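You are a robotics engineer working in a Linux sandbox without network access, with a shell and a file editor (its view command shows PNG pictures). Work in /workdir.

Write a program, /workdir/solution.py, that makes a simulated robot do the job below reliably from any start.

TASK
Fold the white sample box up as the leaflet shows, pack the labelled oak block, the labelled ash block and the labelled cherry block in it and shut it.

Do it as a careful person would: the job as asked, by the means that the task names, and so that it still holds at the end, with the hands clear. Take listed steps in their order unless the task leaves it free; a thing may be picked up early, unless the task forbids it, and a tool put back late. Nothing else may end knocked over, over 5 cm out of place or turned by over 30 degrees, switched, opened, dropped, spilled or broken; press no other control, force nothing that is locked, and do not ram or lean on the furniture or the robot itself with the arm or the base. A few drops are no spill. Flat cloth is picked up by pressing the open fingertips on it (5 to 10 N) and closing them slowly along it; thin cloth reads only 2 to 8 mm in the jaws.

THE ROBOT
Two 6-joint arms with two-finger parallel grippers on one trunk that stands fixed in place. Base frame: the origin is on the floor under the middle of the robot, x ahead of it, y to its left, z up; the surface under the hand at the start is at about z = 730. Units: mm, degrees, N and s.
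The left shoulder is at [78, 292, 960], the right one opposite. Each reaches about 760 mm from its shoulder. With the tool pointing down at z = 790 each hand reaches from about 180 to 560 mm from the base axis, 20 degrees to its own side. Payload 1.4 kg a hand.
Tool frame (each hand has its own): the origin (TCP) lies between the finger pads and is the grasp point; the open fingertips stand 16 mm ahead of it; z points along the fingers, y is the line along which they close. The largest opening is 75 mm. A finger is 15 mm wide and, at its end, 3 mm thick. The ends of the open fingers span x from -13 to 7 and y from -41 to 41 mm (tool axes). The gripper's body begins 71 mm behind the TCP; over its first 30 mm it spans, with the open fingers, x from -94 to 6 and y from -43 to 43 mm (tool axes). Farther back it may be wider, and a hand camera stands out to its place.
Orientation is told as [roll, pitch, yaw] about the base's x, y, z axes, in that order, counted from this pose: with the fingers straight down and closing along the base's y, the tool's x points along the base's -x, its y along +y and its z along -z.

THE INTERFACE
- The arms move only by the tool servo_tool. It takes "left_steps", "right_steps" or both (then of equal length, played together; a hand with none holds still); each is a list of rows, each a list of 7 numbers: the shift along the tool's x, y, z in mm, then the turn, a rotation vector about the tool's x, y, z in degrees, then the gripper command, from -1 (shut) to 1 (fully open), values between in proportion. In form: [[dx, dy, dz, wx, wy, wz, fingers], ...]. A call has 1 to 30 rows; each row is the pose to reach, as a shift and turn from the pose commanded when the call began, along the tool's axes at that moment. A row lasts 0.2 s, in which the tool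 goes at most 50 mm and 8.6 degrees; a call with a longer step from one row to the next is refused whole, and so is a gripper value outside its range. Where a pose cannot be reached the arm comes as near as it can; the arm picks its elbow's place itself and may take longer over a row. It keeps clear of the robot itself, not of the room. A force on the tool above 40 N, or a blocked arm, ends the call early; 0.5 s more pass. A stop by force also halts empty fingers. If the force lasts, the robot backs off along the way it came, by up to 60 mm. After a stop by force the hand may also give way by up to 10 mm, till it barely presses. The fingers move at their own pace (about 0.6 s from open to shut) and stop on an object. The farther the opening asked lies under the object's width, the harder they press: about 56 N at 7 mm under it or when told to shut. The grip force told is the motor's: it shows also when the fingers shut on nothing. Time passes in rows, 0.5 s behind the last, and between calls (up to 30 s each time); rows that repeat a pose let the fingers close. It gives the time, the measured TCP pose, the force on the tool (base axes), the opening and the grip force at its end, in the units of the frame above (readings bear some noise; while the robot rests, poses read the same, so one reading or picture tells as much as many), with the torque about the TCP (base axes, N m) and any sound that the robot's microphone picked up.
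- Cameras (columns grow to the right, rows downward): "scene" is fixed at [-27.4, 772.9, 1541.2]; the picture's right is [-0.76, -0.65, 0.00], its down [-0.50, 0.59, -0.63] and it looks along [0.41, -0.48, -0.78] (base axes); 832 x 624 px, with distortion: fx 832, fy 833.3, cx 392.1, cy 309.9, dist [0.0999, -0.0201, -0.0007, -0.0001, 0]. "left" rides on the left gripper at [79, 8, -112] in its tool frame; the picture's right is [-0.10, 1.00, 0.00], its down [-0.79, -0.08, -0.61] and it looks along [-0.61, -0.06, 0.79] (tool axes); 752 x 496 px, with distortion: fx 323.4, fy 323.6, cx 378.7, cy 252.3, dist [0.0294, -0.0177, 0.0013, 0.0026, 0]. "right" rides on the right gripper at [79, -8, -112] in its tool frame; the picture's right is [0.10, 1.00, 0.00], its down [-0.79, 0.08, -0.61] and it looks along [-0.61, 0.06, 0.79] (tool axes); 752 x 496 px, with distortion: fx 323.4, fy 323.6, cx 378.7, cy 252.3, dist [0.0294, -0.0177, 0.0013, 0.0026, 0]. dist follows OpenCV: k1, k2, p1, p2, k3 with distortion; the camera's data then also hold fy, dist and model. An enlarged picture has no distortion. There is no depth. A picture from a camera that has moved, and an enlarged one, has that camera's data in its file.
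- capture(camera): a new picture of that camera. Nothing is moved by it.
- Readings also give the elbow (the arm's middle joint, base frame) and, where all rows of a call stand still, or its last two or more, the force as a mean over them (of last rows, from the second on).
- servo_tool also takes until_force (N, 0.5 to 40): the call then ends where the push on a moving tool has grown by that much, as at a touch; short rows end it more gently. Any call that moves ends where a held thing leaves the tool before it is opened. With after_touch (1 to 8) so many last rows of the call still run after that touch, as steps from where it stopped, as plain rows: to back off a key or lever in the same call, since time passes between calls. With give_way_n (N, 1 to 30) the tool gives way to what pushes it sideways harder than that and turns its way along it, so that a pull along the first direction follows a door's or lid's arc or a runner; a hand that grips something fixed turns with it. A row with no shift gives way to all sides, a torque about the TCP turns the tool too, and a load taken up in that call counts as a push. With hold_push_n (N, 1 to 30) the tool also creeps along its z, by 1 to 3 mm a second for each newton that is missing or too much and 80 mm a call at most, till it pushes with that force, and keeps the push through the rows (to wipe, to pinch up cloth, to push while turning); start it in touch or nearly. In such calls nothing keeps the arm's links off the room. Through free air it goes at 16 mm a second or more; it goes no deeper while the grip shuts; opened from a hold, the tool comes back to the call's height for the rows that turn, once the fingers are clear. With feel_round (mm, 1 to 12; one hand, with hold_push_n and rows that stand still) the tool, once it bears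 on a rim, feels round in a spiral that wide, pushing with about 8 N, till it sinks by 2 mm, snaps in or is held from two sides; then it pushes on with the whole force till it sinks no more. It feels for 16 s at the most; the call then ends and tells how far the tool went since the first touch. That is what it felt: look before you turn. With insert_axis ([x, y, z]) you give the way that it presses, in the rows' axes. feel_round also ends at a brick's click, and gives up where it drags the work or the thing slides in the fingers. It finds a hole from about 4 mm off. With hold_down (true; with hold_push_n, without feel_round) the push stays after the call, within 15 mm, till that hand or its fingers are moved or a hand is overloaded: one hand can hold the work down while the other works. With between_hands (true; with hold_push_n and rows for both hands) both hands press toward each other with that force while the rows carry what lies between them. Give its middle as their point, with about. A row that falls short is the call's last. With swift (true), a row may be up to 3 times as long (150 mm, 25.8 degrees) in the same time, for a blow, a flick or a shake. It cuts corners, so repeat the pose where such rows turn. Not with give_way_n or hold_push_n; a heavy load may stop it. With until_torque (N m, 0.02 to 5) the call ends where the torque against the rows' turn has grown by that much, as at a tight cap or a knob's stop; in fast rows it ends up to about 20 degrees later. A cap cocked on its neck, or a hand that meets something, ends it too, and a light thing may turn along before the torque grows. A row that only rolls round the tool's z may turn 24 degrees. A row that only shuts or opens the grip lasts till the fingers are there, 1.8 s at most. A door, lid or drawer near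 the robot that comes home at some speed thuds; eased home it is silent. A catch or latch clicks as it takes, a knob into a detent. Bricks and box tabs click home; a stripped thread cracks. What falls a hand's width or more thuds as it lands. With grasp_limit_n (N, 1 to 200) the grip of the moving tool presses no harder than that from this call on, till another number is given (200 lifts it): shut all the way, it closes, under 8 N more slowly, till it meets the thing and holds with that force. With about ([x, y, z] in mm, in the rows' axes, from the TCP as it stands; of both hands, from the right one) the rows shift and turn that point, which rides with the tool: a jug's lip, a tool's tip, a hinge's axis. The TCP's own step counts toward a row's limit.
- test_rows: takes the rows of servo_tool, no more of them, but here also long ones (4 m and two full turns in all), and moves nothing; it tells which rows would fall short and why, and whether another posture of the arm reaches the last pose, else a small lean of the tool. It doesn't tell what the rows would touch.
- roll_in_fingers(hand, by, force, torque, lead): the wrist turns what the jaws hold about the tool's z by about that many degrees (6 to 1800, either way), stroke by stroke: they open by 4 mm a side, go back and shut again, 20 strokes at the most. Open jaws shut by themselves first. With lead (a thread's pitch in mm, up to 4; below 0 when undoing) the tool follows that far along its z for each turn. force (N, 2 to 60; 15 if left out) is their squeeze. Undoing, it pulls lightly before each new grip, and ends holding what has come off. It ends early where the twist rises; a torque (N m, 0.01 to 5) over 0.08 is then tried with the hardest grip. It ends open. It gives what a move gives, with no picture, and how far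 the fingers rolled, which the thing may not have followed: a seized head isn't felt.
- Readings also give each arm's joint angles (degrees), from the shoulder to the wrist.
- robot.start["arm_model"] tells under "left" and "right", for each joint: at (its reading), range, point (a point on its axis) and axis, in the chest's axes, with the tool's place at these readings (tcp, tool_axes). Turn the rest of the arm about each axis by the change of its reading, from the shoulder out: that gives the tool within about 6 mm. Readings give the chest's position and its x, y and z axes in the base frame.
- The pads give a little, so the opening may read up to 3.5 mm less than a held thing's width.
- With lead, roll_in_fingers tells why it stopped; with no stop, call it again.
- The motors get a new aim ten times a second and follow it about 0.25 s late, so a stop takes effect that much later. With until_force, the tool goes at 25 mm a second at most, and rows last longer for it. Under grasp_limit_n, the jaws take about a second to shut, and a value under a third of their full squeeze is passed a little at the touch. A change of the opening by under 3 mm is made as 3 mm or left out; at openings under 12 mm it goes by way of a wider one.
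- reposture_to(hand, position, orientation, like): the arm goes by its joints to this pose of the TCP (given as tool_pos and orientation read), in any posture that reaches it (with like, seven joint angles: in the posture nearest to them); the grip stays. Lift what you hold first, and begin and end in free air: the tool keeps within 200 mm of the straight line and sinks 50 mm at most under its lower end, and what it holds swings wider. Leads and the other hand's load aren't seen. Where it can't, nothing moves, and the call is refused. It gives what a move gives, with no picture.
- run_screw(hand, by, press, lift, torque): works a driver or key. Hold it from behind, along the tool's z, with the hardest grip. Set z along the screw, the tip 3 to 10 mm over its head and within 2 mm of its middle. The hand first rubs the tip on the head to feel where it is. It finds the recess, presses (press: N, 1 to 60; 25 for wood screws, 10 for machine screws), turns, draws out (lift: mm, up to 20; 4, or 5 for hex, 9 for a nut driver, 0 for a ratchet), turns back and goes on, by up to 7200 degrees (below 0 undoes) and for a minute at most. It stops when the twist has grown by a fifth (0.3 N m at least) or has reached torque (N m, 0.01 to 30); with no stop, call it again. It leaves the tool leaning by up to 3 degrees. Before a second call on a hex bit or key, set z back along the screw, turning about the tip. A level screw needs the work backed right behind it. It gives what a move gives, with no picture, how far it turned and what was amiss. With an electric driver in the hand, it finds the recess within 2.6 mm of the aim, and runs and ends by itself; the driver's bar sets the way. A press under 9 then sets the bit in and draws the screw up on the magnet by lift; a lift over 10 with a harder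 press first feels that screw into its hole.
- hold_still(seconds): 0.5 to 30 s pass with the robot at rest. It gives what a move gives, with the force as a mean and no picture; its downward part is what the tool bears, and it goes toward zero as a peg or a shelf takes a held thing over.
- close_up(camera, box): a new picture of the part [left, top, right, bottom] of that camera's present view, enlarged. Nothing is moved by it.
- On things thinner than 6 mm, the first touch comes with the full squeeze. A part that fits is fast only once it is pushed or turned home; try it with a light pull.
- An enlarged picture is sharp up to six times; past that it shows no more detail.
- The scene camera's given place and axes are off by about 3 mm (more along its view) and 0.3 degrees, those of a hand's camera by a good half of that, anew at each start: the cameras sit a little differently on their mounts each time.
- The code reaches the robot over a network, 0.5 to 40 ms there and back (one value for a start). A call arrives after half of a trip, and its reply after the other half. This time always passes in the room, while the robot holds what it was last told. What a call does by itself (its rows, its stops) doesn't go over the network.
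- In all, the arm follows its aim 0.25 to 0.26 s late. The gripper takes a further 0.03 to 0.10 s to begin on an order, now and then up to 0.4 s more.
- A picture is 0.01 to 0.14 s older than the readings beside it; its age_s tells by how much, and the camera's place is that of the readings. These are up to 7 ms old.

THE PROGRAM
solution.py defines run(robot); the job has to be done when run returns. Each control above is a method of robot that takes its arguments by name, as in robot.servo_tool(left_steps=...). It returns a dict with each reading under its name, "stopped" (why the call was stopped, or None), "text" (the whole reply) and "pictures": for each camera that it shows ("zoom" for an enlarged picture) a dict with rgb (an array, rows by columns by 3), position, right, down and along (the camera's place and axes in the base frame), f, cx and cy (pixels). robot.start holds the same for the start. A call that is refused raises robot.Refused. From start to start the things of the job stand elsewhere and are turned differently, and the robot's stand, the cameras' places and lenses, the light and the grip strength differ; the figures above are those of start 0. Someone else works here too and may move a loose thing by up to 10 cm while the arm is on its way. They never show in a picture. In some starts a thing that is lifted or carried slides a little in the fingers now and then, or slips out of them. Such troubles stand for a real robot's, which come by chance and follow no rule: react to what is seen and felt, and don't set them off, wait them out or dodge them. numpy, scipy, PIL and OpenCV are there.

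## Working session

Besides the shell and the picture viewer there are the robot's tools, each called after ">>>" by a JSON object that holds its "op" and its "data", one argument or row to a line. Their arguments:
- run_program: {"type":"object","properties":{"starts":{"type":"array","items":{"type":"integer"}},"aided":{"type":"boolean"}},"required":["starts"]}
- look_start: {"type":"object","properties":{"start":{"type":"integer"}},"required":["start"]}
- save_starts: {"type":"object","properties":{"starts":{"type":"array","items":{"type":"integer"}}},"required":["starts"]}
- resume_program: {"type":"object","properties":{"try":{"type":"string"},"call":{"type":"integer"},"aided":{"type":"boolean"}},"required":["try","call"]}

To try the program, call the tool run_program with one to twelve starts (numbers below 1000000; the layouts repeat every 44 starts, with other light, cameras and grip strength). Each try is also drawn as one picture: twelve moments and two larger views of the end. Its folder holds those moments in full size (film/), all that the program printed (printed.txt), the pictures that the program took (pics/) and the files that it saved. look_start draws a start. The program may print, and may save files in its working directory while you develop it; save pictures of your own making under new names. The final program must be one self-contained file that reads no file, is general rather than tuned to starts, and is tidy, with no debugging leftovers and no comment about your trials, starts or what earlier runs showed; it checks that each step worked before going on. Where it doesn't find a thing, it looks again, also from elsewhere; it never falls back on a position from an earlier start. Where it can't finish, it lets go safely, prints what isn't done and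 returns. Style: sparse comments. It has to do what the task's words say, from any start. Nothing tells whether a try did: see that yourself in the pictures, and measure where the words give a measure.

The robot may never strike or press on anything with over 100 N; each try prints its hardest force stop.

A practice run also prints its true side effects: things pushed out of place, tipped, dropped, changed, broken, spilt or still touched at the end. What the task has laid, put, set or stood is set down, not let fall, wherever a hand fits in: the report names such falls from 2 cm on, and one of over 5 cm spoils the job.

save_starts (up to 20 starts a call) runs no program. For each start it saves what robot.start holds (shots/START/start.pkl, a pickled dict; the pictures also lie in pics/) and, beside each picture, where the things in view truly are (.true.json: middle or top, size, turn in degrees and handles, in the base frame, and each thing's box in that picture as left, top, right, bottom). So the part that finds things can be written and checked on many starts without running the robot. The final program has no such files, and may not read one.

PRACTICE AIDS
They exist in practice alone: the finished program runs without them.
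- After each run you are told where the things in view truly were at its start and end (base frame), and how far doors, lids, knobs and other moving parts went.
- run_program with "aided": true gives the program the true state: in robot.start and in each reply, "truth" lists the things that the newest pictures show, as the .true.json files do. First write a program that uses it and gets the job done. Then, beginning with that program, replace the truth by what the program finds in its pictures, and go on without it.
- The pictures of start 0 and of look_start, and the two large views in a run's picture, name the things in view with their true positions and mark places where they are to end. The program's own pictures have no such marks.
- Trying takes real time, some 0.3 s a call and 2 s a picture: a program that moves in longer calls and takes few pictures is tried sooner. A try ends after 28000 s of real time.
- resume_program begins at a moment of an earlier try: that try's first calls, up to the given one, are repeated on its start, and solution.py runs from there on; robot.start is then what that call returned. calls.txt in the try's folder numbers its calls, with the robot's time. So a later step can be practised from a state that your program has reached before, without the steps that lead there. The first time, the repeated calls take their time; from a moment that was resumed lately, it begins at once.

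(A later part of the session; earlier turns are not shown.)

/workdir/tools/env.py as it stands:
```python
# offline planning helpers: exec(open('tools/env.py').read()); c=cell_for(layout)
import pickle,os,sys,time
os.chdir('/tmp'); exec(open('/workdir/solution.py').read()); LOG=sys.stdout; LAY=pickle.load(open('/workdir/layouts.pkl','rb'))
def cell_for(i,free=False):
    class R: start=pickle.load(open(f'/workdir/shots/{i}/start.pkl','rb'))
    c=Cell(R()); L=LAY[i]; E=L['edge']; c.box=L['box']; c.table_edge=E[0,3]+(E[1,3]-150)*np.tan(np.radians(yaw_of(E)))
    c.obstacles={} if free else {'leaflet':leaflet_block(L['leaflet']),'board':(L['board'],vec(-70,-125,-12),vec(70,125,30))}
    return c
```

```bash
cd /workdir; for s in 7 9 19 35 16 23 30 41 8; do echo "=========== $s"; n=$(grep '== raising' runs/085_start$s/log.txt | cut -d' ' -f1); m=$(grep "== folding the lid" runs/085_start$s/log.txt | cut -d' ' -f1); python3 tools/brief.py 085_start$s $((n-1)) $m | grep -v ' carry ' | cut -c1-620 | head -8; done
```

```text
=========== 7
> fe-~94 side-~83 
417 == raising the front wall t745 cpu40 wall830 
437 FrontPinch inner L [-15,1,0,0] s-1 at [321 101 9] shut 51.1 12.6; slid 46.1 5.2; top 42.8 13.6 p132 top=7 side+=84 inner=28; > inner~9 
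480 Raise front R [15,1,0,14] s20 at [323 123 9] edge 31.7 2.6; up 31.3 1.5 p145 front=36 top=12 inner=26; grasp 2.2 50.6 p146 front=57 top=-2 side+=81 inner=6; stood 2.2 51.3 p147 front=84 fe+=88; deep 2.9 18.1 p148 front=72 top=6 inner=9 fe+=86; bent 4.3 16 p149 front=29 top=52 inner=22 fe+=81; > front~42 inner~38 
523 == locking the front wall t970 cpu101 wall1153 
541 Roll front R [-40,1,10,0] s14 at [337 146 26] rolled 41.8 0 p162 front=88 top=68 side+=87 inner=80 side-=87 fe+=89; !! stopped in row 10 (right hand): the held thing left the t hard 8.3 50; held 8.3 49.7 p165 front=90 inner=113; ridge 8.3 49.4 p166; presser; down 9 11.1 p167 top=79 side+=89 inner=101 side-=89; presser; !! click, click open 24.1 0 p168; > front~89 inner~57 BAD inner:57/179 fe-:76/90 
604 == folding the lid's flaps t1114 cpu158 wall1491 
604 Pinch wing+ L [-30,-1,0,0] s25 at [337 146 26]
=========== 9
> fe-~93 side-~83 
488 == raising the front wall t810 cpu63 wall939 
488 FrontPinch inner R [-15,1,0,0] s-1 at [370 23 9] shut 55.1 13.9; slid 46.8 1.2; top 42.5 11 p145 top=6 inner=31 fe+=96; > inner~11 
509 Raise front R [15,1,0,14] s13 at [370 25 9] edge 30.2 2.3; up 30.2 0.9 p153 front=33 top=11 inner=27; grasp 2.2 52.7 p154 front=50 top=1 inner=11; stood 2.2 53.1 p155 front=85 top=-2 inner=6 fe+=89 side+=81; deep 2.9 16.4 p156 front=73 top=6 inner=9 fe+=86; bent 4.3 16.5 p157 front=34 top=43 inner=25 fe+=82; > front~44 inner~34 
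552 == locking the front wall t933 cpu117 wall1175 
627 Roll front R [-20,1,10,0] s-1 at [338 73 27] rolled 41.4 0.1 p185 front=91 top=38 inner=69 fe-=99 fe+=98; !! stopped in row 9 (right hand): the held thing left the to hard 8.3 37.6; TROUBLE there is no clear way p186 top=59 inner=121 fe-=90 side-=88 fe+=90 side+=88 > front~50 inner~105 
720 Roll front R [-40,1,20,8] s17 at [412 126 28] rolled 42.5 3.7 p205 front=87 top=27 inner=91 fe-=109 side-=92 fe+=89; hard 28.1 52.6; down 28.8 12 p206 front=91 top=23 inner=102 fe-=104 fe+=93; hard 16.9 38; down 13.3 5 p207 top=51 inner=122 fe-=90 side-=88 fe+=90 side+=88; hard 8.3 53.7; held 8.3 53 p210 top=58; ridge 8.3 53 p211; presser; !! click, click down 9.4 9.9 p212 top=81 inner=100; presser; open 24.1 0.1 p213; !! ch, approached as far as the arm can: row 6 (row 6: the a > front~89 inner~128 BAD inner:128/179 fe+:99/90 fe-:-32/90 
789 == folding the lid's flaps t1439 cpu552 wall3173 
=========== 19
> fe-~92 side-~84 
722 == raising the front wall t1306 cpu69 wall1404 
722 FrontPinch inner L [-15,1,0,0] s-1 at [327 95 27] shut 52.8 12.4; slid 46.9 0; !! stopped in row 14 (left hand): the arm was blocked; the c TROUBLE the left arm was stopped p210 inner=10 > inner~10 
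746 Raise front R [0,1,0,14] s20 at [324 101 28] edge 30.5 2.1; up 30.4 0.9 p218 front=32 top=12 inner=25; grasp 2 59.9 p219 front=49 top=2 inner=11; stood 2 60 p220 front=81 top=0 inner=8; deep 2.9 15.5 p221 front=71 top=6 inner=10; bent 3.9 14.9 p222 front=28 top=51 inner=22; > front~40 inner~38 
791 == locking the front wall t1445 cpu112 wall1731 
830 Roll front R [-40,1,10,0] s18 at [343 124 27] !! stopped in row 4 (right hand): the held thing left the to rolled 42.5 2 p240 front=86 top=39 side-=86 fe-=89 inner=93; hard 38.3 53.1; hard 38.1 51.5; hard 38 50.7; hard 37.9 50.4; hard 37.6 48.2; hard 37.1 58.1; hard 37 57.2; hard 36.9 56.4; hard 36.4 53.3; hard 36.3 52.9; open 75 0.1 p241 front=52 top=19 side-=83 inner=76; > front~47 inner~98 
922 Roll front R [-40,1,20,8] s6 at [427 152 36] rolled 42.8 0.7 p259 front=84 top=29 side-=92 fe-=116 inner=85; hard 25.1 60; !! stopped in row 5 (right hand): the arm was blocked (hand  TROUBLE the right arm was stopped p260 front=91 top=5 fe-=112 inner=109 fe+=94 box(438, 155, 37, 0) > front~47 inner~92 BAD fe-:90/96 
988 Roll front R [-40,1,20,0] s9 at [425 130 36] rolled 42.1 0.9 p273 front=88 top=20 side-=92 fe-=114 inner=94; hard 27.7 56.2; down 29.1 13.8 p274 front=91 top=9 fe-=109 inner=108 fe+=94; hard 23.6 59.6; down 24.5 11.3 p275 top=19 fe-=102 fe+=92; hard 9.8 44; down 9.5 7.5 p276 top=58 side-=89 fe-=90 inner=120 side+=88 fe+=90; hard 8.3 59.8; held 8.2 59.9 p279; ridge 8.2 60 p280 top=60; presser; !! click, click down 9.2 11.2 p281 top=80 inner=100; presser; open 24.2 0.1 p282; > front~88 inner~174 BAD fe+:-64/90 fe-:77/90 
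=========== 35
> fe-~91 side-~85 
684 == raising the front wall t1186 cpu64 wall1347 
684 FrontPinch inner R [-15,1,0,0] s-1 at [378 53 19] shut 53 12.9; slid 46.6 0.7; top 43.2 9.7 p202 top=5 inner=30; > inner~12 
707 Raise front R [0,1,0,14] s24 at [379 51 19] edge 29.9 2.4; up 29.8 1 p210 front=33 top=11 inner=26 lid=0; grasp 2 50.2 p211 front=50 top=1 inner=11; stood 2 50.3 p212 front=82 inner=8; deep 3.1 15.1 p213 front=71 top=6 inner=10; bent 4.4 15.4 p214 front=31 top=44 inner=25; > front~42 inner~35 
752 == locking the front wall t1323 cpu110 wall1696 
771 Roll front R [-40,1,20,0] s17 at [393 102 28] rolled 43.4 1 p227 front=87 top=43 fe-=89 inner=92 side-=86 fe+=89; !! stopped in row 8 (right hand): the held thing left the to hard 8.2 47.1; held 8.3 46.9 p230 front=91 top=59 inner=121 side-=88 side+=88; ridge 8.3 46.8 p231; presser; !! click, click down 9.2 12.3 p232 top=80 inner=101; presser; open 24.1 0 p233; > front~89 inner~53 BAD inner:54/179 
833 == folding the lid's flaps t1466 cpu173 wall2049 
833 Pinch wing+ L [0,-1,0,0] s27 at [394 100 27]
=========== 16
> fe-~91 side-~84 
486 == raising the front wall t876 cpu66 wall984 
505 FrontPinch inner L [-15,1,0,0] s0 at [456 70 -27] shut 54.1 9.2; slid 45.1 1.7; top 42.6 11.6 p149 top=6 inner=30; > inner~8 
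529 Raise front R [0,1,0,14] s24 at [457 69 -27] edge 30.7 2.8; up 30.4 1.9 p157 front=32 top=13 inner=28; grasp 2.2 56.1 p158 front=59 top=-3 inner=4; stood 2.2 56.3 p159 front=82 top=0 inner=8; deep 2.9 17.8 p160 front=68 top=6 inner=12; bent 3.5 17.3 p161 front=25 top=52 inner=24; > front~39 inner~37 
574 == locking the front wall t1071 cpu122 wall1303 
595 Roll front R [20,1,0,0] s4 at [487 -2 -27] !! stopped in row 3 (right hand): the force on the tool pass TROUBLE the right arm was stopped p174 side-=86 front=85 top=36 inner=92 side+=86 box(493, -6, -28, 0) > front~52 inner~74 
654 Roll front R [20,1,0,8] s4 at [486 -2 -27] rolled 42.9 0.8 p187 side-=85 front=88 top=47 inner=93; hard 8.3 53.9; held 8.3 54.5 p190 side-=88 front=90 top=60 inner=119 side+=88; ridge 8.3 54.1 p191; presser; down 9 9.6 p192 top=71 inner=109; presser; open 74.9 0.4 p193 side-=82 fe-=88 front=56 top=40 inner=71 side+=84; > front~51 inner~108 
710 Roll front R [0,1,-10,8] s10 at [484 -9 -27] rolled 41.9 0 p201 side-=92 fe-=122 front=82 side+=88 fe+=102; hard 25 56.1; down 25.9 12.2 p202 fe-=116 front=89 top=6 inner=106 side+=84 fe+=90; hard 21.8 56.4; down 23.7 12.3 p203 fe-=112 front=91 top=10 fe+=95; hard 20.8 55.4; down 21.8 10.9 p204 fe-=106 top=16 fe+=93; hard 15.7 40; down 16.6 2 p205 side-=87 fe-=90 top=46 inner=122 side+=87 fe+=90; hard 9 55.9; down 10.6 5.9 p206 top=57 inner=120; hard 9 56.1; down 9.9 5.6 p207 top=59; hard 8.6 56.3; down 10.9 4.5 p208 top=57; hard 9 56.5; down 10.2 6.2 p209; hard 8.6 56.7; down 10.6 6.7 p210; hard 9 55.8; down
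=========== 23
> fe-~92 side-~83 
505 == raising the front wall t815 cpu51 wall944 
505 FrontPinch inner R [-15,1,0,0] s-1 at [406 28 9] shut 55.6 12.1; slid 45.2 0.6; top 42.8 10.5 p147 top=4 inner=33 fe+=97; > inner~12 
527 Raise front R [-15,1,0,14] s7 at [406 29 9] edge 30.6 2.8; up 30.4 1.1 p155 front=33 top=12 inner=29 fe+=90; grasp 2 49.9 p156 front=50 top=1 inner=12; stood 2 50.3 p157 front=84 top=-2 inner=7; deep 2.8 17.4 p158 front=70 top=5 inner=11; bent 4 16.3 p159 front=29 top=47 inner=25; > front~42 inner~35 
570 == locking the front wall t932 cpu76 wall1094 
588 Roll front R [-40,1,20,0] s15 at [406 100 27] rolled 42.2 9.2 p172 side-=86 fe-=89 front=87 top=33 inner=100 side+=86; !! stopped in row 2 (right hand): the held thing left the to !! stopped in row 9 (right hand): the held thing left the to hard 8.4 43.4; held 8.4 43.5 p175 side-=88 front=90 top=59 inner=120 side+=88; ridge 8.4 43.9 p176; presser; down 9 12.6 p177 top=64 inner=115; presser; open 75 0 p178 side-=83 front=57 top=36 inner=71 side+=83 fe+=88; > front~49 inner~110 
675 Roll front R [-40,1,20,8] s15 at [430 149 36] rolled 42 0 p191 side-=92 fe-=120 front=80 top=39 inner=75 side+=90 fe+=110; hard 22.8 49.7; !! stopped in row 4 (right hand): the arm was blocked (hand  TROUBLE the right arm was stopped p192 fe-=114 front=85 top=11 inner=103 side+=84 fe+=90 > front~48 inner~95 
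742 Roll front R [-40,1,20,0] s5 at [432 122 36] rolled 42.2 0.1 p205 side-=92 fe-=116 front=89 top=27 inner=86 side+=83 fe+=90; hard 26 40.2; !! stopped in row 7 (right hand): the arm was blocked (hand  TROUBLE the right arm was stopped p206 fe-=109 front=91 top=17 inner=101 fe+=94 > front~48 inner~94 
=========== 30
> fe-~94 side-~84 
407 == raising the front wall t707 cpu46 wall816 
427 FrontPinch inner L [-15,1,0,0] s3 at [394 175 9] shut 47.9 8.1; top 42.6 7.7 p125 inner=29 top=8 fe+=77; > inner~11 
448 Raise front R [-15,1,10,14] s4 at [396 177 9] edge 30.8 2.4; up 30.6 1.6 p133 inner=27 front=30 top=13; grasp 2.1 53.6 p134 inner=6 front=56 top=-2 side+=77 fe+=80; stood 2.1 54.5 p135 front=87 fe+=89; deep 2.7 16.9 p136 inner=14 front=68 top=3 fe+=83; bent 2.7 16.5 p137 inner=50 front=32 top=19 fe+=80; > front~39 inner~32 
493 == locking the front wall t880 cpu90 wall1048 
493 Wall side+ L [0,-1,0] s28 at [396 177 9] wall 2.1 54.1; > side+~82 BAD side+:83/77 
530 Roll front R [-40,1,20,0] s18 at [389 179 28] rolled 42 0 p155 inner=62 front=92 top=32 fe-=110 fe+=106; hard 0 41.3; !! stopped in row 3 (right hand): the arm was blocked (hand  TROUBLE the right arm was stopped p156 inner=46 top=38 fe-=95 fe+=94 > front~51 inner~60 
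622 Roll front R [-40,1,20,8] s10 at [411 106 26] rolled 44.8 22.6 p174 inner=96 side-=84 front=85 top=26 fe-=89 fe+=89; hard 42.4 51.8; hard 42.2 50.1; hard 41.8 48.6; hard 41.8 48.5; hard 41.4 46.4; hard 41.4 45.9; hard 41.2 45.4; hard 41.4 46.3; hard 41.2 45.1; hard 41.2 44.8; open 75 0.1 p175 inner=73 front=54 top=10 fe+=83; > front~48 inner~86 
=========== 41
> fe-~92 side-~82 
447 == raising the front wall t754 cpu43 wall842 
447 FrontPinch inner R [-15,1,0,0] s-2 at [370 49 18] shut 54 13.1; slid 47.9 2.2; top 42.6 14.9 p131 top=6 inner=32 fe+=98; > inner~11 
470 Raise front R [-15,1,0,14] s5 at [370 49 18] edge 30 1.9; up 30 0.8 p139 front=30 top=12 inner=29; grasp 2.3 53.6 p140 front=46 top=2 inner=14; stood 2.3 53.8 p141 front=80 top=0 inner=10; deep 3 16 p142 front=71 top=7; bent 4.2 16.7 p143 front=31 top=44 inner=25; > front~39 inner~35 
513 == locking the front wall t882 cpu82 wall1047 
513 Roll front R [-40,1,10,8] s6 at [370 53 18] rolled 42.6 0.4 p151 fe-=90 front=74 top=25 inner=37; hard 32.7 44.5; hard 32.7 44.3; hard 32.7 44.2; hard 32.7 42.7; hard 32.3 53.4; hard 32.3 52.6; hard 8.7 54.3; held 5.3 39.9 p154 side-=73 front=90 top=-4 inner=13 fe+=90; ridge 5.3 39.7 p155 side+=92; presser; down 5.7 12.6 p156; presser; open 74.9 0.1 p157 front=51 top=5 inner=25 side+=84 fe+=88; > front~49 inner~33 BAD side-:81/73 
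622 Roll front R [-20,1,20,0] s2 at [384 124 27] rolled 41.8 0 p175 side-=81 fe-=108 front=93 top=30 inner=63 side+=82 fe+=114; hard 0 37.9; !! stopped in row 7 (right hand): the arm was blocked (hand  TROUBLE the right arm was stopped p176 fe-=96 front=91 top=27 inner=41 fe+=96 box(389, 134, 28, 0) > front~50 inner~56 BAD side+:77/83 
671 Wall side+ L [35,-1,0] s26 at [376 137 28] wall 2.3 54.7; > side+~83 BAD side+:83/77 wing-:-6/0 
=========== 8
> fe-~93 side-~84 
474 == raising the front wall t841 cpu64 wall932 
569 FrontPinch inner L [-15,1,0,0] s-4 at [367 227 -18] shut 53.6 12.4; slid 45.9 0.1; top 43.3 10.2 p163 inner=33 top=4 fe+=94; > inner~12 
593 Raise front R [0,-1,0,14] s8 at [367 225 -18] edge 31.1 2.7; up 30.7 1.9 p171 inner=37 front=20 top=14; grasp 0 36.5 p172 inner=47 front=5 top=3; TROUBLE the front wall is not in the jaws p173 > front~4 inner~47 
629 Raise front R [15,-1,-10,14] s9 at [362 229 -16] edge 30.3 0.9; up 30.3 0.8 p181 inner=78 front=20 top=11; grasp 0 35.1 p182 inner=47 front=5 top=4; TROUBLE the front wall is not in the jaws p183 > front~4 inner~48 BAD be+:84/90 
683 Raise front R [-15,1,10,14] s18 at [322 202 18] edge 30 0.8; up 30.3 0.6 p196 inner=76 front=20 top=10 side+=83; grasp 0 37.2 p197 inner=47 front=5 top=4; TROUBLE the front wall is not in the jaws p198 > front~3 inner~50 
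719 Raise front R [-15,1,10,14] s15 at [321 200 17] edge 30 1.1; up 30.3 1.1 p206 inner=76 front=21 top=10; grasp 0 38.1 p207 inner=47 front=6 top=4; TROUBLE the front wall is not in the jaws p208 > front~4 inner~50 
755 Raise front R [-15,1,10,14] s9 at [321 201 17] edge 29.6 0.6; up 29.6 1.4 p216 inner=76 front=22 top=10; grasp 0 39.3 p217 inner=47 front=6 top=4; TROUBLE the front wall is not in the jaws p218 > front~4 inner~50 
```

```bash
cd /workdir; for s in 7 9 19 35 3 5 14 16 23; do echo "=========== $s"; awk '/DO Roll/{d=$0} / held g/{print substr(d,1,200)} / held g| ridge g|presser/{print substr($0,1,170); if($0~/presser/){n++; if(n%2==1){getline; if($0~/!!/) getline; print substr($0,1,170)}}} /glance/{g=$0} / held g/{print g}' runs/085_start$s/log.txt | head -14; done
```

```text
=========== 7
541 DO Roll front right [-40.0, 1.0, 10.0, 0.0] score 14 hold [ 0. 65.] [-0.4 -0.4 -0.8] -16.0 hold [ 72.  -82.5] [-0.6 -0.2 -0.8] -22.0 at [337. 146.  26.]
582    held g 8.3 49.7 [0.4 3.8] [-7.9  3.8] p165 front=90 inner=113
581   glance p164 [-0.  -1.1 -0.1] sup 40 0.87
585    ridge g 8.3 49.4 [1.1 3.8] [-7.2  3.8] p166 
585    presser [ 74.7 -80.8  51.2] [-2.6, 1.0, 25.0]
591    down g 9.0 11.1 [2.1 0.5] [-6.9  0.5] p167 top=79 side+=89 inner=101 side-=89
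591    presser [ 74.4 -80.9  49.9] [-0.2, 0.5, 25.0]
=========== 9
720 DO Roll front right [-40.0, 1.0, 20.0, 8.0] score 17 hold [ 0. 65.] [ 0.  -0.7 -0.7] -16.0 hold [ 72.  -82.5] [-0.3 -0.2 -0.9] -22.0 at [412. 126.  28.]
767    held g 8.3 53.0 [ 2.4 11.5] [-5.9 11.5] p210 top=58
766   glance p209 [ 3.2 -2.6 -0.2] sup 46 0.77
771    ridge g 8.3 53.0 [ 2.4 11. ] [-5.9 11. ] p211 
771    presser [ 70.5 -78.3  50.8] [2.9, 0.1, 25.6]
775    down g 9.4 9.9 [3.5 5.8] [-5.9  5.8] p212 top=81 inner=100 box(408, 127, 28, 0)
775    presser [ 70.5 -78.3  49. ] [2.0, 0.8, 25.5]
=========== 19
988 DO Roll front right [-40.0, 1.0, 20.0, 0.0] score 9 hold [ 0. 65.] [ 0.  0. -1.] -16.0 hold [ 72.  -82.5] [-0.3 -0.2 -0.9] -21.0 at [425. 130.  36.]
1042    held g 8.2 59.9 [1.4 9.3] [-6.8  9.3] p279 
1041   glance p278 [ 2.1 -1.4  0.1] sup 12 0.76
1047    ridge g 8.2 60.0 [1.4 9.7] [-6.8  9.7] p280 top=60
1047    presser [ 71.6 -82.3  49.5] [-2.8, -0.1, 22.2]
1052    down g 9.2 11.2 [0.3 1.5] [-8.9  1.5] p281 top=80 inner=100
1052    presser [ 72.1 -80.9  47. ] [-2.5, -0.4, 21.5]
=========== 35
771 DO Roll front right [-40.0, 1.0, 20.0, 0.0] score 17 hold [ 0. 65.] [ 0.  -0.7 -0.7] -16.0 hold [ 72.  -82.5] [-0.3 -0.2 -0.9] -22.0 at [393. 102.  28.]
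813    held g 8.3 46.9 [0.6 9.3] [-7.7  9.2] p230 front=91 top=59 inner=121 side-=88 side+=88
812   glance p229 [-0.7 -1.1  0.2] sup 45 0.86
817    ridge g 8.3 46.8 [1.3 9.3] [-7.   9.3] p231 
817    presser [ 70.9 -80.7  49.5] [-0.2, 0.3, 24.0]
820    down g 9.2 12.3 [2.2 5.7] [-7.   5.6] p232 top=80 inner=101
820    presser [ 72.1 -80.3  48.5] [-2.2, 1.8, 24.0]
=========== 3
638 DO Roll front right [-40.0, 1.0, 10.0, 0.0] score 2 hold [ 0. 65.] [ 0.  -0.7 -0.7] -16.0 hold [ 72.  -82.5] [-0.3 -0.2 -0.9] -21.0 at [397. 100.  27.]
689    held g 8.3 38.7 [-0.7 18.2] [-9.  18.2] p185 inner=120 top=59
688   glance p184 [-0.1 -2.3 -0.3] sup 15 0.37
693    ridge g 8.3 38.9 [-0.5 18.6] [-8.8 18.5] p186 
693    presser [ 72.2 -80.9  51.6] [-0.5, 0.0, 24.9]
699    down g 8.3 38.6 [ 0.1 14. ] [-8.2 14. ] p187 
699    presser [ 73.  -80.4  50.8] [-0.1, 1.0, 23.8]
919 DO Roll front left [40.0, 1.0, 0.0, 0.0] score 7 hold [-25.  25.] [ 0.6  0.2 -0.7] -14.0 hold [-72.  -82.5] [ 0.7  0.  -0.7] -15.0 at [363. 157.  37.]
967    held g 8.3 50.9 [2.2 7.7] [-6.1  7.6] p245 top=58 box(364, 159, 37, 0)
966   glance p244 [-0.5 -1.1 -0.1] sup 135 0.92
970    ridge g 8.3 51.1 [1.9 7.3] [-6.4  7.2] p246 
970    presser [-77.  -88.6  43.8] [1.9, 0.6, 15.8]
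976    down g 9.0 10.8 [0.6 0.4] [-8.4  0.5] p247 inner=119 top=61
976    presser [-76.  -88.4  44.1] [0.7, -1.6, 16.0]
=========== 5
544 DO Roll front right [-40.0, 1.0, 20.0, 8.0] score 15 hold [-25.  65.] [ 0.  0. -1.] -16.0 hold [ 72.  -82.5] [-0.3 -0.2 -0.9] -21.0 at [425. 153.  37.]
588    held g 8.4 45.0 [0.5 6.3] [-7.9  6.3] p164 top=59
587   glance p163 [ 0.4 -1.7 -0.2] sup 42 0.69
593    ridge g 8.4 44.4 [1.3 5.8] [-7.1  5.8] p165  box(425, 149, 36, 0)
593    presser [ 67.3 -77.4  48. ] [-0.6, 1.0, 23.0]
599    down g 9.0 12.5 [-0.1  0.6] [-9.1  0.7] p166 top=63 inner=117
599    presser [ 66.8 -77.4  47. ] [-0.5, 1.0, 23.9]
764 DO Roll front left [40.0, 1.0, 0.0, 0.0] score 5 hold [-25.  25.] [ 0.6  0.2 -0.7] -13.0 hold [-72.  -82.5] [ 0.5 -0.2 -0.9] -19.0 at [360. 175.  36.]
866    held g 7.8 10.9 [-0.7 46.9] [-8.5 46.8] p221 
865   glance p220 [ 1.6 -0.8 -0.1] sup 96 0.92
871    ridge g 7.8 11.7 [-0.1 46.7] [-7.9 46.7] p222 inner=126 box(364, 172, 36, 0)
871    presser [-76.6 -83.6  52.3] [-2.3, -2.0, 24.2]
877    down g 8.4 13.1 [10.7 34.1] [ 2.3 33.7] p223 top=60 back=-14 inner=116 wing-=-2 box(368, 168, 36, 20)
877    presser [-76.9 -96.9  48. ] [0.6, -1.1, 20.7]
=========== 14
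659 DO Roll front right [-40.0, 1.0, 20.0, 8.0] score 18 hold [ 0. 65.] [ 0.  -0.7 -0.7] -16.0 hold [ 72.  -82.5] [-0.3 -0.2 -0.9] -22.0 at [400. 174.  27.]
743    held g 5.7 11.5 [ 1.5 28.9] [-4.2 28.9] p204  box(413, 179, 29, 0)
742   glance p203 [ 1.2 -3.3 -0.4] sup 38 0.64
932 DO Roll front right [-20.0, 1.0, 20.0, 8.0] score 2 hold [ 0. 65.] [ 0.  0. -1.] -16.0 hold [ 72.  -82.5] [-0.3 -0.2 -0.9] -22.0 at [416. 148.  27.]
964    held g 8.4 54.3 [1.7 4.2] [-6.7  4.2] p258 side-=88 top=58 inner=121 side+=88
963   glance p257 [ 2.1 -2.8  0.1] sup 36 0.75
969    ridge g 8.4 53.8 [2.8 3.7] [-5.6  3.7] p259  box(427, 151, 28, 0)
969    presser [ 70.6 -79.2  48.1] [-6.8, 0.6, 23.6]
975    down g 9.0 12.0 [-0.3 -3.8] [-9.3 -3.8] p260 top=64 inner=116
975    presser [ 71.  -79.4  48. ] [-3.4, 1.4, 23.1]
=========== 16
654 DO Roll front right [20.0, 1.0, 0.0, 8.0] score 4 hold [ 0. 65.] [ 0.4  0.  -0.9] -16.0 hold [-72.  -82.5] [ 0.7 -0.2 -0.7] -12.0 at [486.  -2. -27.]
687    held g 8.3 54.5 [-0.7 13.8] [-9.  13.8] p190 side-=88 front=90 top=60 inner=119 side+=88
686   glance p189 [ 0.7 -0.9  0. ] sup 75 0.89
692    ridge g 8.3 54.1 [-0.7 13.8] [-9.  13.8] p191 
692    presser [-71.8 -86.5  54.4] [-1.0, 1.4, 16.5]
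698    down g 9.0 9.6 [ 1.8 -0. ] [-7.2 -0. ] p192 top=71 inner=109
698    presser [-71.4 -85.6  53.3] [-0.1, 0.5, 16.0]
920 DO Roll front right [40.0, 1.0, 0.0, 8.0] score 16 hold [ 0. 65.] [ 0.1 -0.2 -1. ] -16.0 hold [-72.  -82.5] [ 0.7 -0.2 -0.7] -12.0 at [482.  -4. -27.]
954    held g 8.6 38.4 [1.3 3.2] [-7.3  3.2] p247 top=59 fe+=90
953   glance p246 [ 1.6 -2.1  0.1] sup 77 0.89
957    ridge g 8.6 38.8 [2.3 3.2] [-6.3  3.2] p248  box(488, -13, -28, 0)
957    presser [-68.7 -85.7  53.4] [-1.0, 2.8, 17.0]
963    down g 8.6 38.0 [3.2 0.4] [-5.4  0.3] p249 
963    presser [-67.8 -86.   54.3] [-1.2, 1.4, 15.4]
=========== 23
588 DO Roll front right [-40.0, 1.0, 20.0, 0.0] score 15 hold [ 0. 65.] [ 0.  -0.6 -0.8] -16.0 hold [ 72.  -82.5] [-0.3 -0.2 -0.9] -21.0 at [406. 100.  27.]
631    held g 8.4 43.5 [4.9 4.5] [-3.5  4.5] p175 side-=88 front=90 top=59 inner=120 side+=88 box(415, 93, 26, 0)
630   glance p174 [ 1.3 -3.  -0.3] sup 55 0.74
636    ridge g 8.4 43.9 [5.9 4.1] [-2.5  4.1] p176 
636    presser [ 69.  -81.   46.7] [3.4, 0.3, 22.0]
642    down g 9.0 12.6 [5.5 0.3] [-3.5  0.3] p177 top=64 inner=115
642    presser [ 69.6 -81.6  47.6] [-1.4, 2.1, 22.6]
897 DO Roll front right [-20.0, 1.0, 20.0, 8.0] score 2 hold [ 0. 65.] [ 0.  0. -1.] -16.0 hold [ 72.  -82.5] [-0.3 -0.2 -0.9] -22.0 at [420. 151.  27.]
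932    held g 8.4 50.1 [1.9 5.1] [-6.5  5.1] p242 side-=88 top=58 inner=121 side+=88
931   glance p241 [-0.6 -1.5  0.3] sup 37 0.84
935    ridge g 8.4 50.1 [2.8 4.7] [-5.6  4.7] p243 
935    presser [ 70.8 -80.6  47.2] [5.8, 0.4, 23.8]
941    down g 9.0 10.0 [ 2.1 -0.5] [-6.9 -0.5] p244 top=66 inner=113
941    presser [ 70.4 -80.3  45.5] [3.0, -0.4, 23.9]
```

```bash
cd /workdir; cat tools/tips.py; cat tools/pics.py; grep -n "" runs/085_start41/log.txt | sed -n '/513 DO Roll/,/open g/p' | cut -c1-200 | head -16; python3 tools/tips.py 085_start41 525 548 right
```

```text
# tip path in flap axes (front): python3 tools/tips.py run a b hand
import sys,pickle
RUN,a,b,hand=sys.argv[1],int(sys.argv[2]),int(sys.argv[3]),sys.argv[4]
exec(open('/workdir/tools/env.py').read())
L=pickle.load(open(f'/workdir/runs/{RUN}/log.pkl','rb')); st=pickle.load(open(f'/workdir/runs/{RUN}/ck.pkl','rb'))['start']
k=Kinematics(st['arm_model'][hand],vec(0,0,round(st['chest position'][2])))
for d in L:
    if a<=d['n']<=b and 'servo' in d['kind']:
        A=d['arms'][hand]; B=inv(d['box']); P=B@k.pose(np.array(d[hand+'_joint angles'])[JOINTS]+A['offset']); G=B@k.pose(A['q']+A['offset']); o=d[hand+'_opening']
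        f=lambda P:[np.round(vec(-86.5-p[1],p[2]),1) for p in sorted((apply(P,(1.5,s*o/2,16)) for s in(1,-1)),key=lambda p:-p[1])]
        F=B[:3,:3]@A['force']; M=B[:3,:3]@np.array(d[hand+'_force'])
        print(d['n'],'g',o,'is',*f(P),'aim',f(G)[0],'u%.0f'%apply(P,TIP)[0],'tilt %.0f/%.0f'%(np.degrees(np.arcsin(P[1,2])),np.degrees(np.arcsin(G[1,2]))),'F',F[1:],'read',M[1:])
# montage of the n-th pictures of a run: python3 tools/pics.py run_start n n ...  -> view/a.png
import sys,glob
from PIL import Image
fs=sorted((f for f in glob.glob(f'/workdir/runs/{sys.argv[1]}/pics/*.png') if not f.split('/')[-1].startswith('000')),key=lambda f:int(f.split('/')[-1].split('_')[0]))
import pickle; off=len(fs)-pickle.load(open(f'/workdir/runs/{sys.argv[1]}/log.pkl','rb'))[-1]['pic']
ns=[int(n)+off for n in sys.argv[2:]]; w,h=(640,424) if len(ns)>1 else (900,600); W=Image.new('RGB',(w*min(2,len(ns)),h*((len(ns)+1)//2)))
for i,n in enumerate(ns): im=Image.open(fs[n-1]).convert('RGB'); k=min(w/im.width,h/im.height); W.paste(im.resize((int(im.width*k),int(im.height*k))),(w*(i%2),h*(i//2)))
W.save('/workdir/view/a.png')
156:513 DO Roll front right [-40.0, 1.0, 10.0, 8.0] score 6 hold [ 0. 65.] [ 0.  -0.7 -0.7] -16.0 hold [ 72.  -82.5] [-0.3 -0.2 -0.9] -21.0 at [370.  53.  18.]
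157:518   glance p148 [0.5 1.1 0.3] sup 77 0.71
158:522    touch left -1.3 -1.7
159:526   glance p150 [-1.7 -1.5 -0. ] sup 171 0.85
160:543    rolled g 42.6 0.4 [16.  12.7] [-26.6  11.6] p151 fe-=90 front=74 top=25 inner=37
161:545    hard g 32.7 44.5 [19.1 12.1] [-13.5  11.2] 
162:546    hard g 32.7 44.3 [19.7 12.7] [-13.   11.9] 
163:547    hard g 32.7 44.2 [18.1 14.7] [-14.5  12.5] 
164:548    hard g 32.7 42.7 [16.9 13.4] [-15.8  14.6] 
165:549    hard g 32.3 53.4 [17.8 14.5] [-14.4  12.1] 
166:550    hard g 32.3 52.6 [17.8 13.9] [-14.5  13.4] 
167:551    hard g 8.7 54.3 [ 5.1 27.5] [-3.6 26.4] 
168:558   glance p153 [ 0.6 -3.1 -0.2] sup 15 0.54
169:559    held g 5.3 39.9 [ 3.6 26.6] [-1.7 26.6] p154 side-=73 front=90 top=-4 inner=13 fe+=90 box(376, 59, 19, 0)
170:564    ridge g 5.3 39.7 [ 2.8 26.9] [-2.5 26.9] p155 side+=92 box(378, 58, 18, 0)
171:564    presser [ 68.  -78.8  42.3] [3.5, -0.6, 20.5]
527 g 14.4 is [69.5 60. ] [83.8 58. ] aim [71.1 58.8] u-37 tilt 8/8 F [0. 0.] read [-0.7  2.9]
528 g 14.4 is [71.9 57.5] [86.2 55.5] aim [71.1 58.8] u-37 tilt 8/8 F [0. 0.] read [0.4 2.3]
529 g 14.4 is [72.5 57.5] [86.7 55.5] aim [71.1 58.8] u-37 tilt 8/8 F [0. 0.] read [0.8 2.2]
530 g 14.4 is [57.4 58.3] [71.6 56.3] aim [57.2 57.6] u-35 tilt 8/8 F [0. 0.] read [-1.5  1. ]
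531 g 14.4 is [38.5 66.3] [52.7 64.2] aim [39.7 63.6] u-34 tilt 8/8 F [0.8 0.4] read [-0.9 -3. ]
532 g 14.4 is [26.4 70.3] [40.7 68.2] aim [26.7 67.9] u-34 tilt 8/8 F [ 1.2 -0.2] read [-2.1 -2.2]
533 g 14.4 is [12.9 71.9] [27.1 69.8] aim [14.3 71.4] u-35 tilt 8/8 F [ 1.8 -0.9] read [-2.9  1.9]
534 g 25.1 is [ 1.  73.1] [25.8 69.4] aim [ 1.7 72.5] u-35 tilt 8/8 F [ 2.1 -1.1] read [-4.2  1.3]
535 g 40.3 is [-14.1  71.2] [25.8 65.9] aim [-12.1  71.1] u-35 tilt 7/7 F [ 2.4 -1.6] read [-4.7  1.8]
536 g 51.7 is [-21.4  68.4] [30.1 63.6] aim [-24.7  67.2] u-35 tilt 5/5 F [ 2.3 -2. ] read [-5.4  1.9]
537 g 58.5 is [-27.7  57.8] [30.8 55.4] aim [-33.1  59.5] u-36 tilt 2/4 F [ 1.1 -7.2] read [-5.  7.]
538 g 62.3 is [-29.1  53.6] [33.2 52.4] aim [-36.8  52.2] u-36 tilt 1/2 F [ 1.6 -7. ] read [-5.8  7.6]
539 g 62.3 is [-30.7  51.4] [31.6 51.6] aim [-38.1  44.1] u-36 tilt -0/1 F [ 2.8 -8.1] read [-9.8 12. ]
540 g 54.3 is [-45.5  27.2] [ 8.8 26.9] aim [-36.5  36.3] u-37 tilt 0/-0 F [  4.3 -11.4] read [-1.3  4.9]
541 g 47.1 is [-32.4  10.6] [14.6 11.6] aim [-33.4  30.1] u-53 tilt -1/-0 F [ 2.5 -8.6] read [0.4 2.4]
542 g 42.6 is [-25.1  10.2] [17.4 11.3] aim [-28.9  24.7] u-52 tilt -1/-0 F [ 1.3 -4.9] read [-1.2  2. ]
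544 g 33.1 is [-11.5   7.5] [21.6  8.7] aim [-22.5  12.6] u-51 tilt -2/-0 F [ 0. -2.] read [ 0.5 -1.5]
545 g 32.7 is [-12.2   9.9] [20.5 10.8] aim [-18.3  13.3] u-51 tilt -1/-0 F [0. 2.] read [ 2.8 -2.9]
546 g 32.7 is [-11.6  10.5] [21.1 11.4] aim [-18.3  13.3] u-50 tilt -1/-0 F [0. 2.] read [ 2.2 -3.9]
547 g 32.7 is [-13.2  11.1] [19.4 13.4] aim [-18.4  12.1] u-51 tilt -4/-3 F [0. 2.] read [-4.6 -1. ]
548 g 32.7 is [-14.4  13.2] [18.2 12. ] aim [-18.3  14.4] u-50 tilt 2/3 F [0. 2.] read [ 1.4 -3.4]
```

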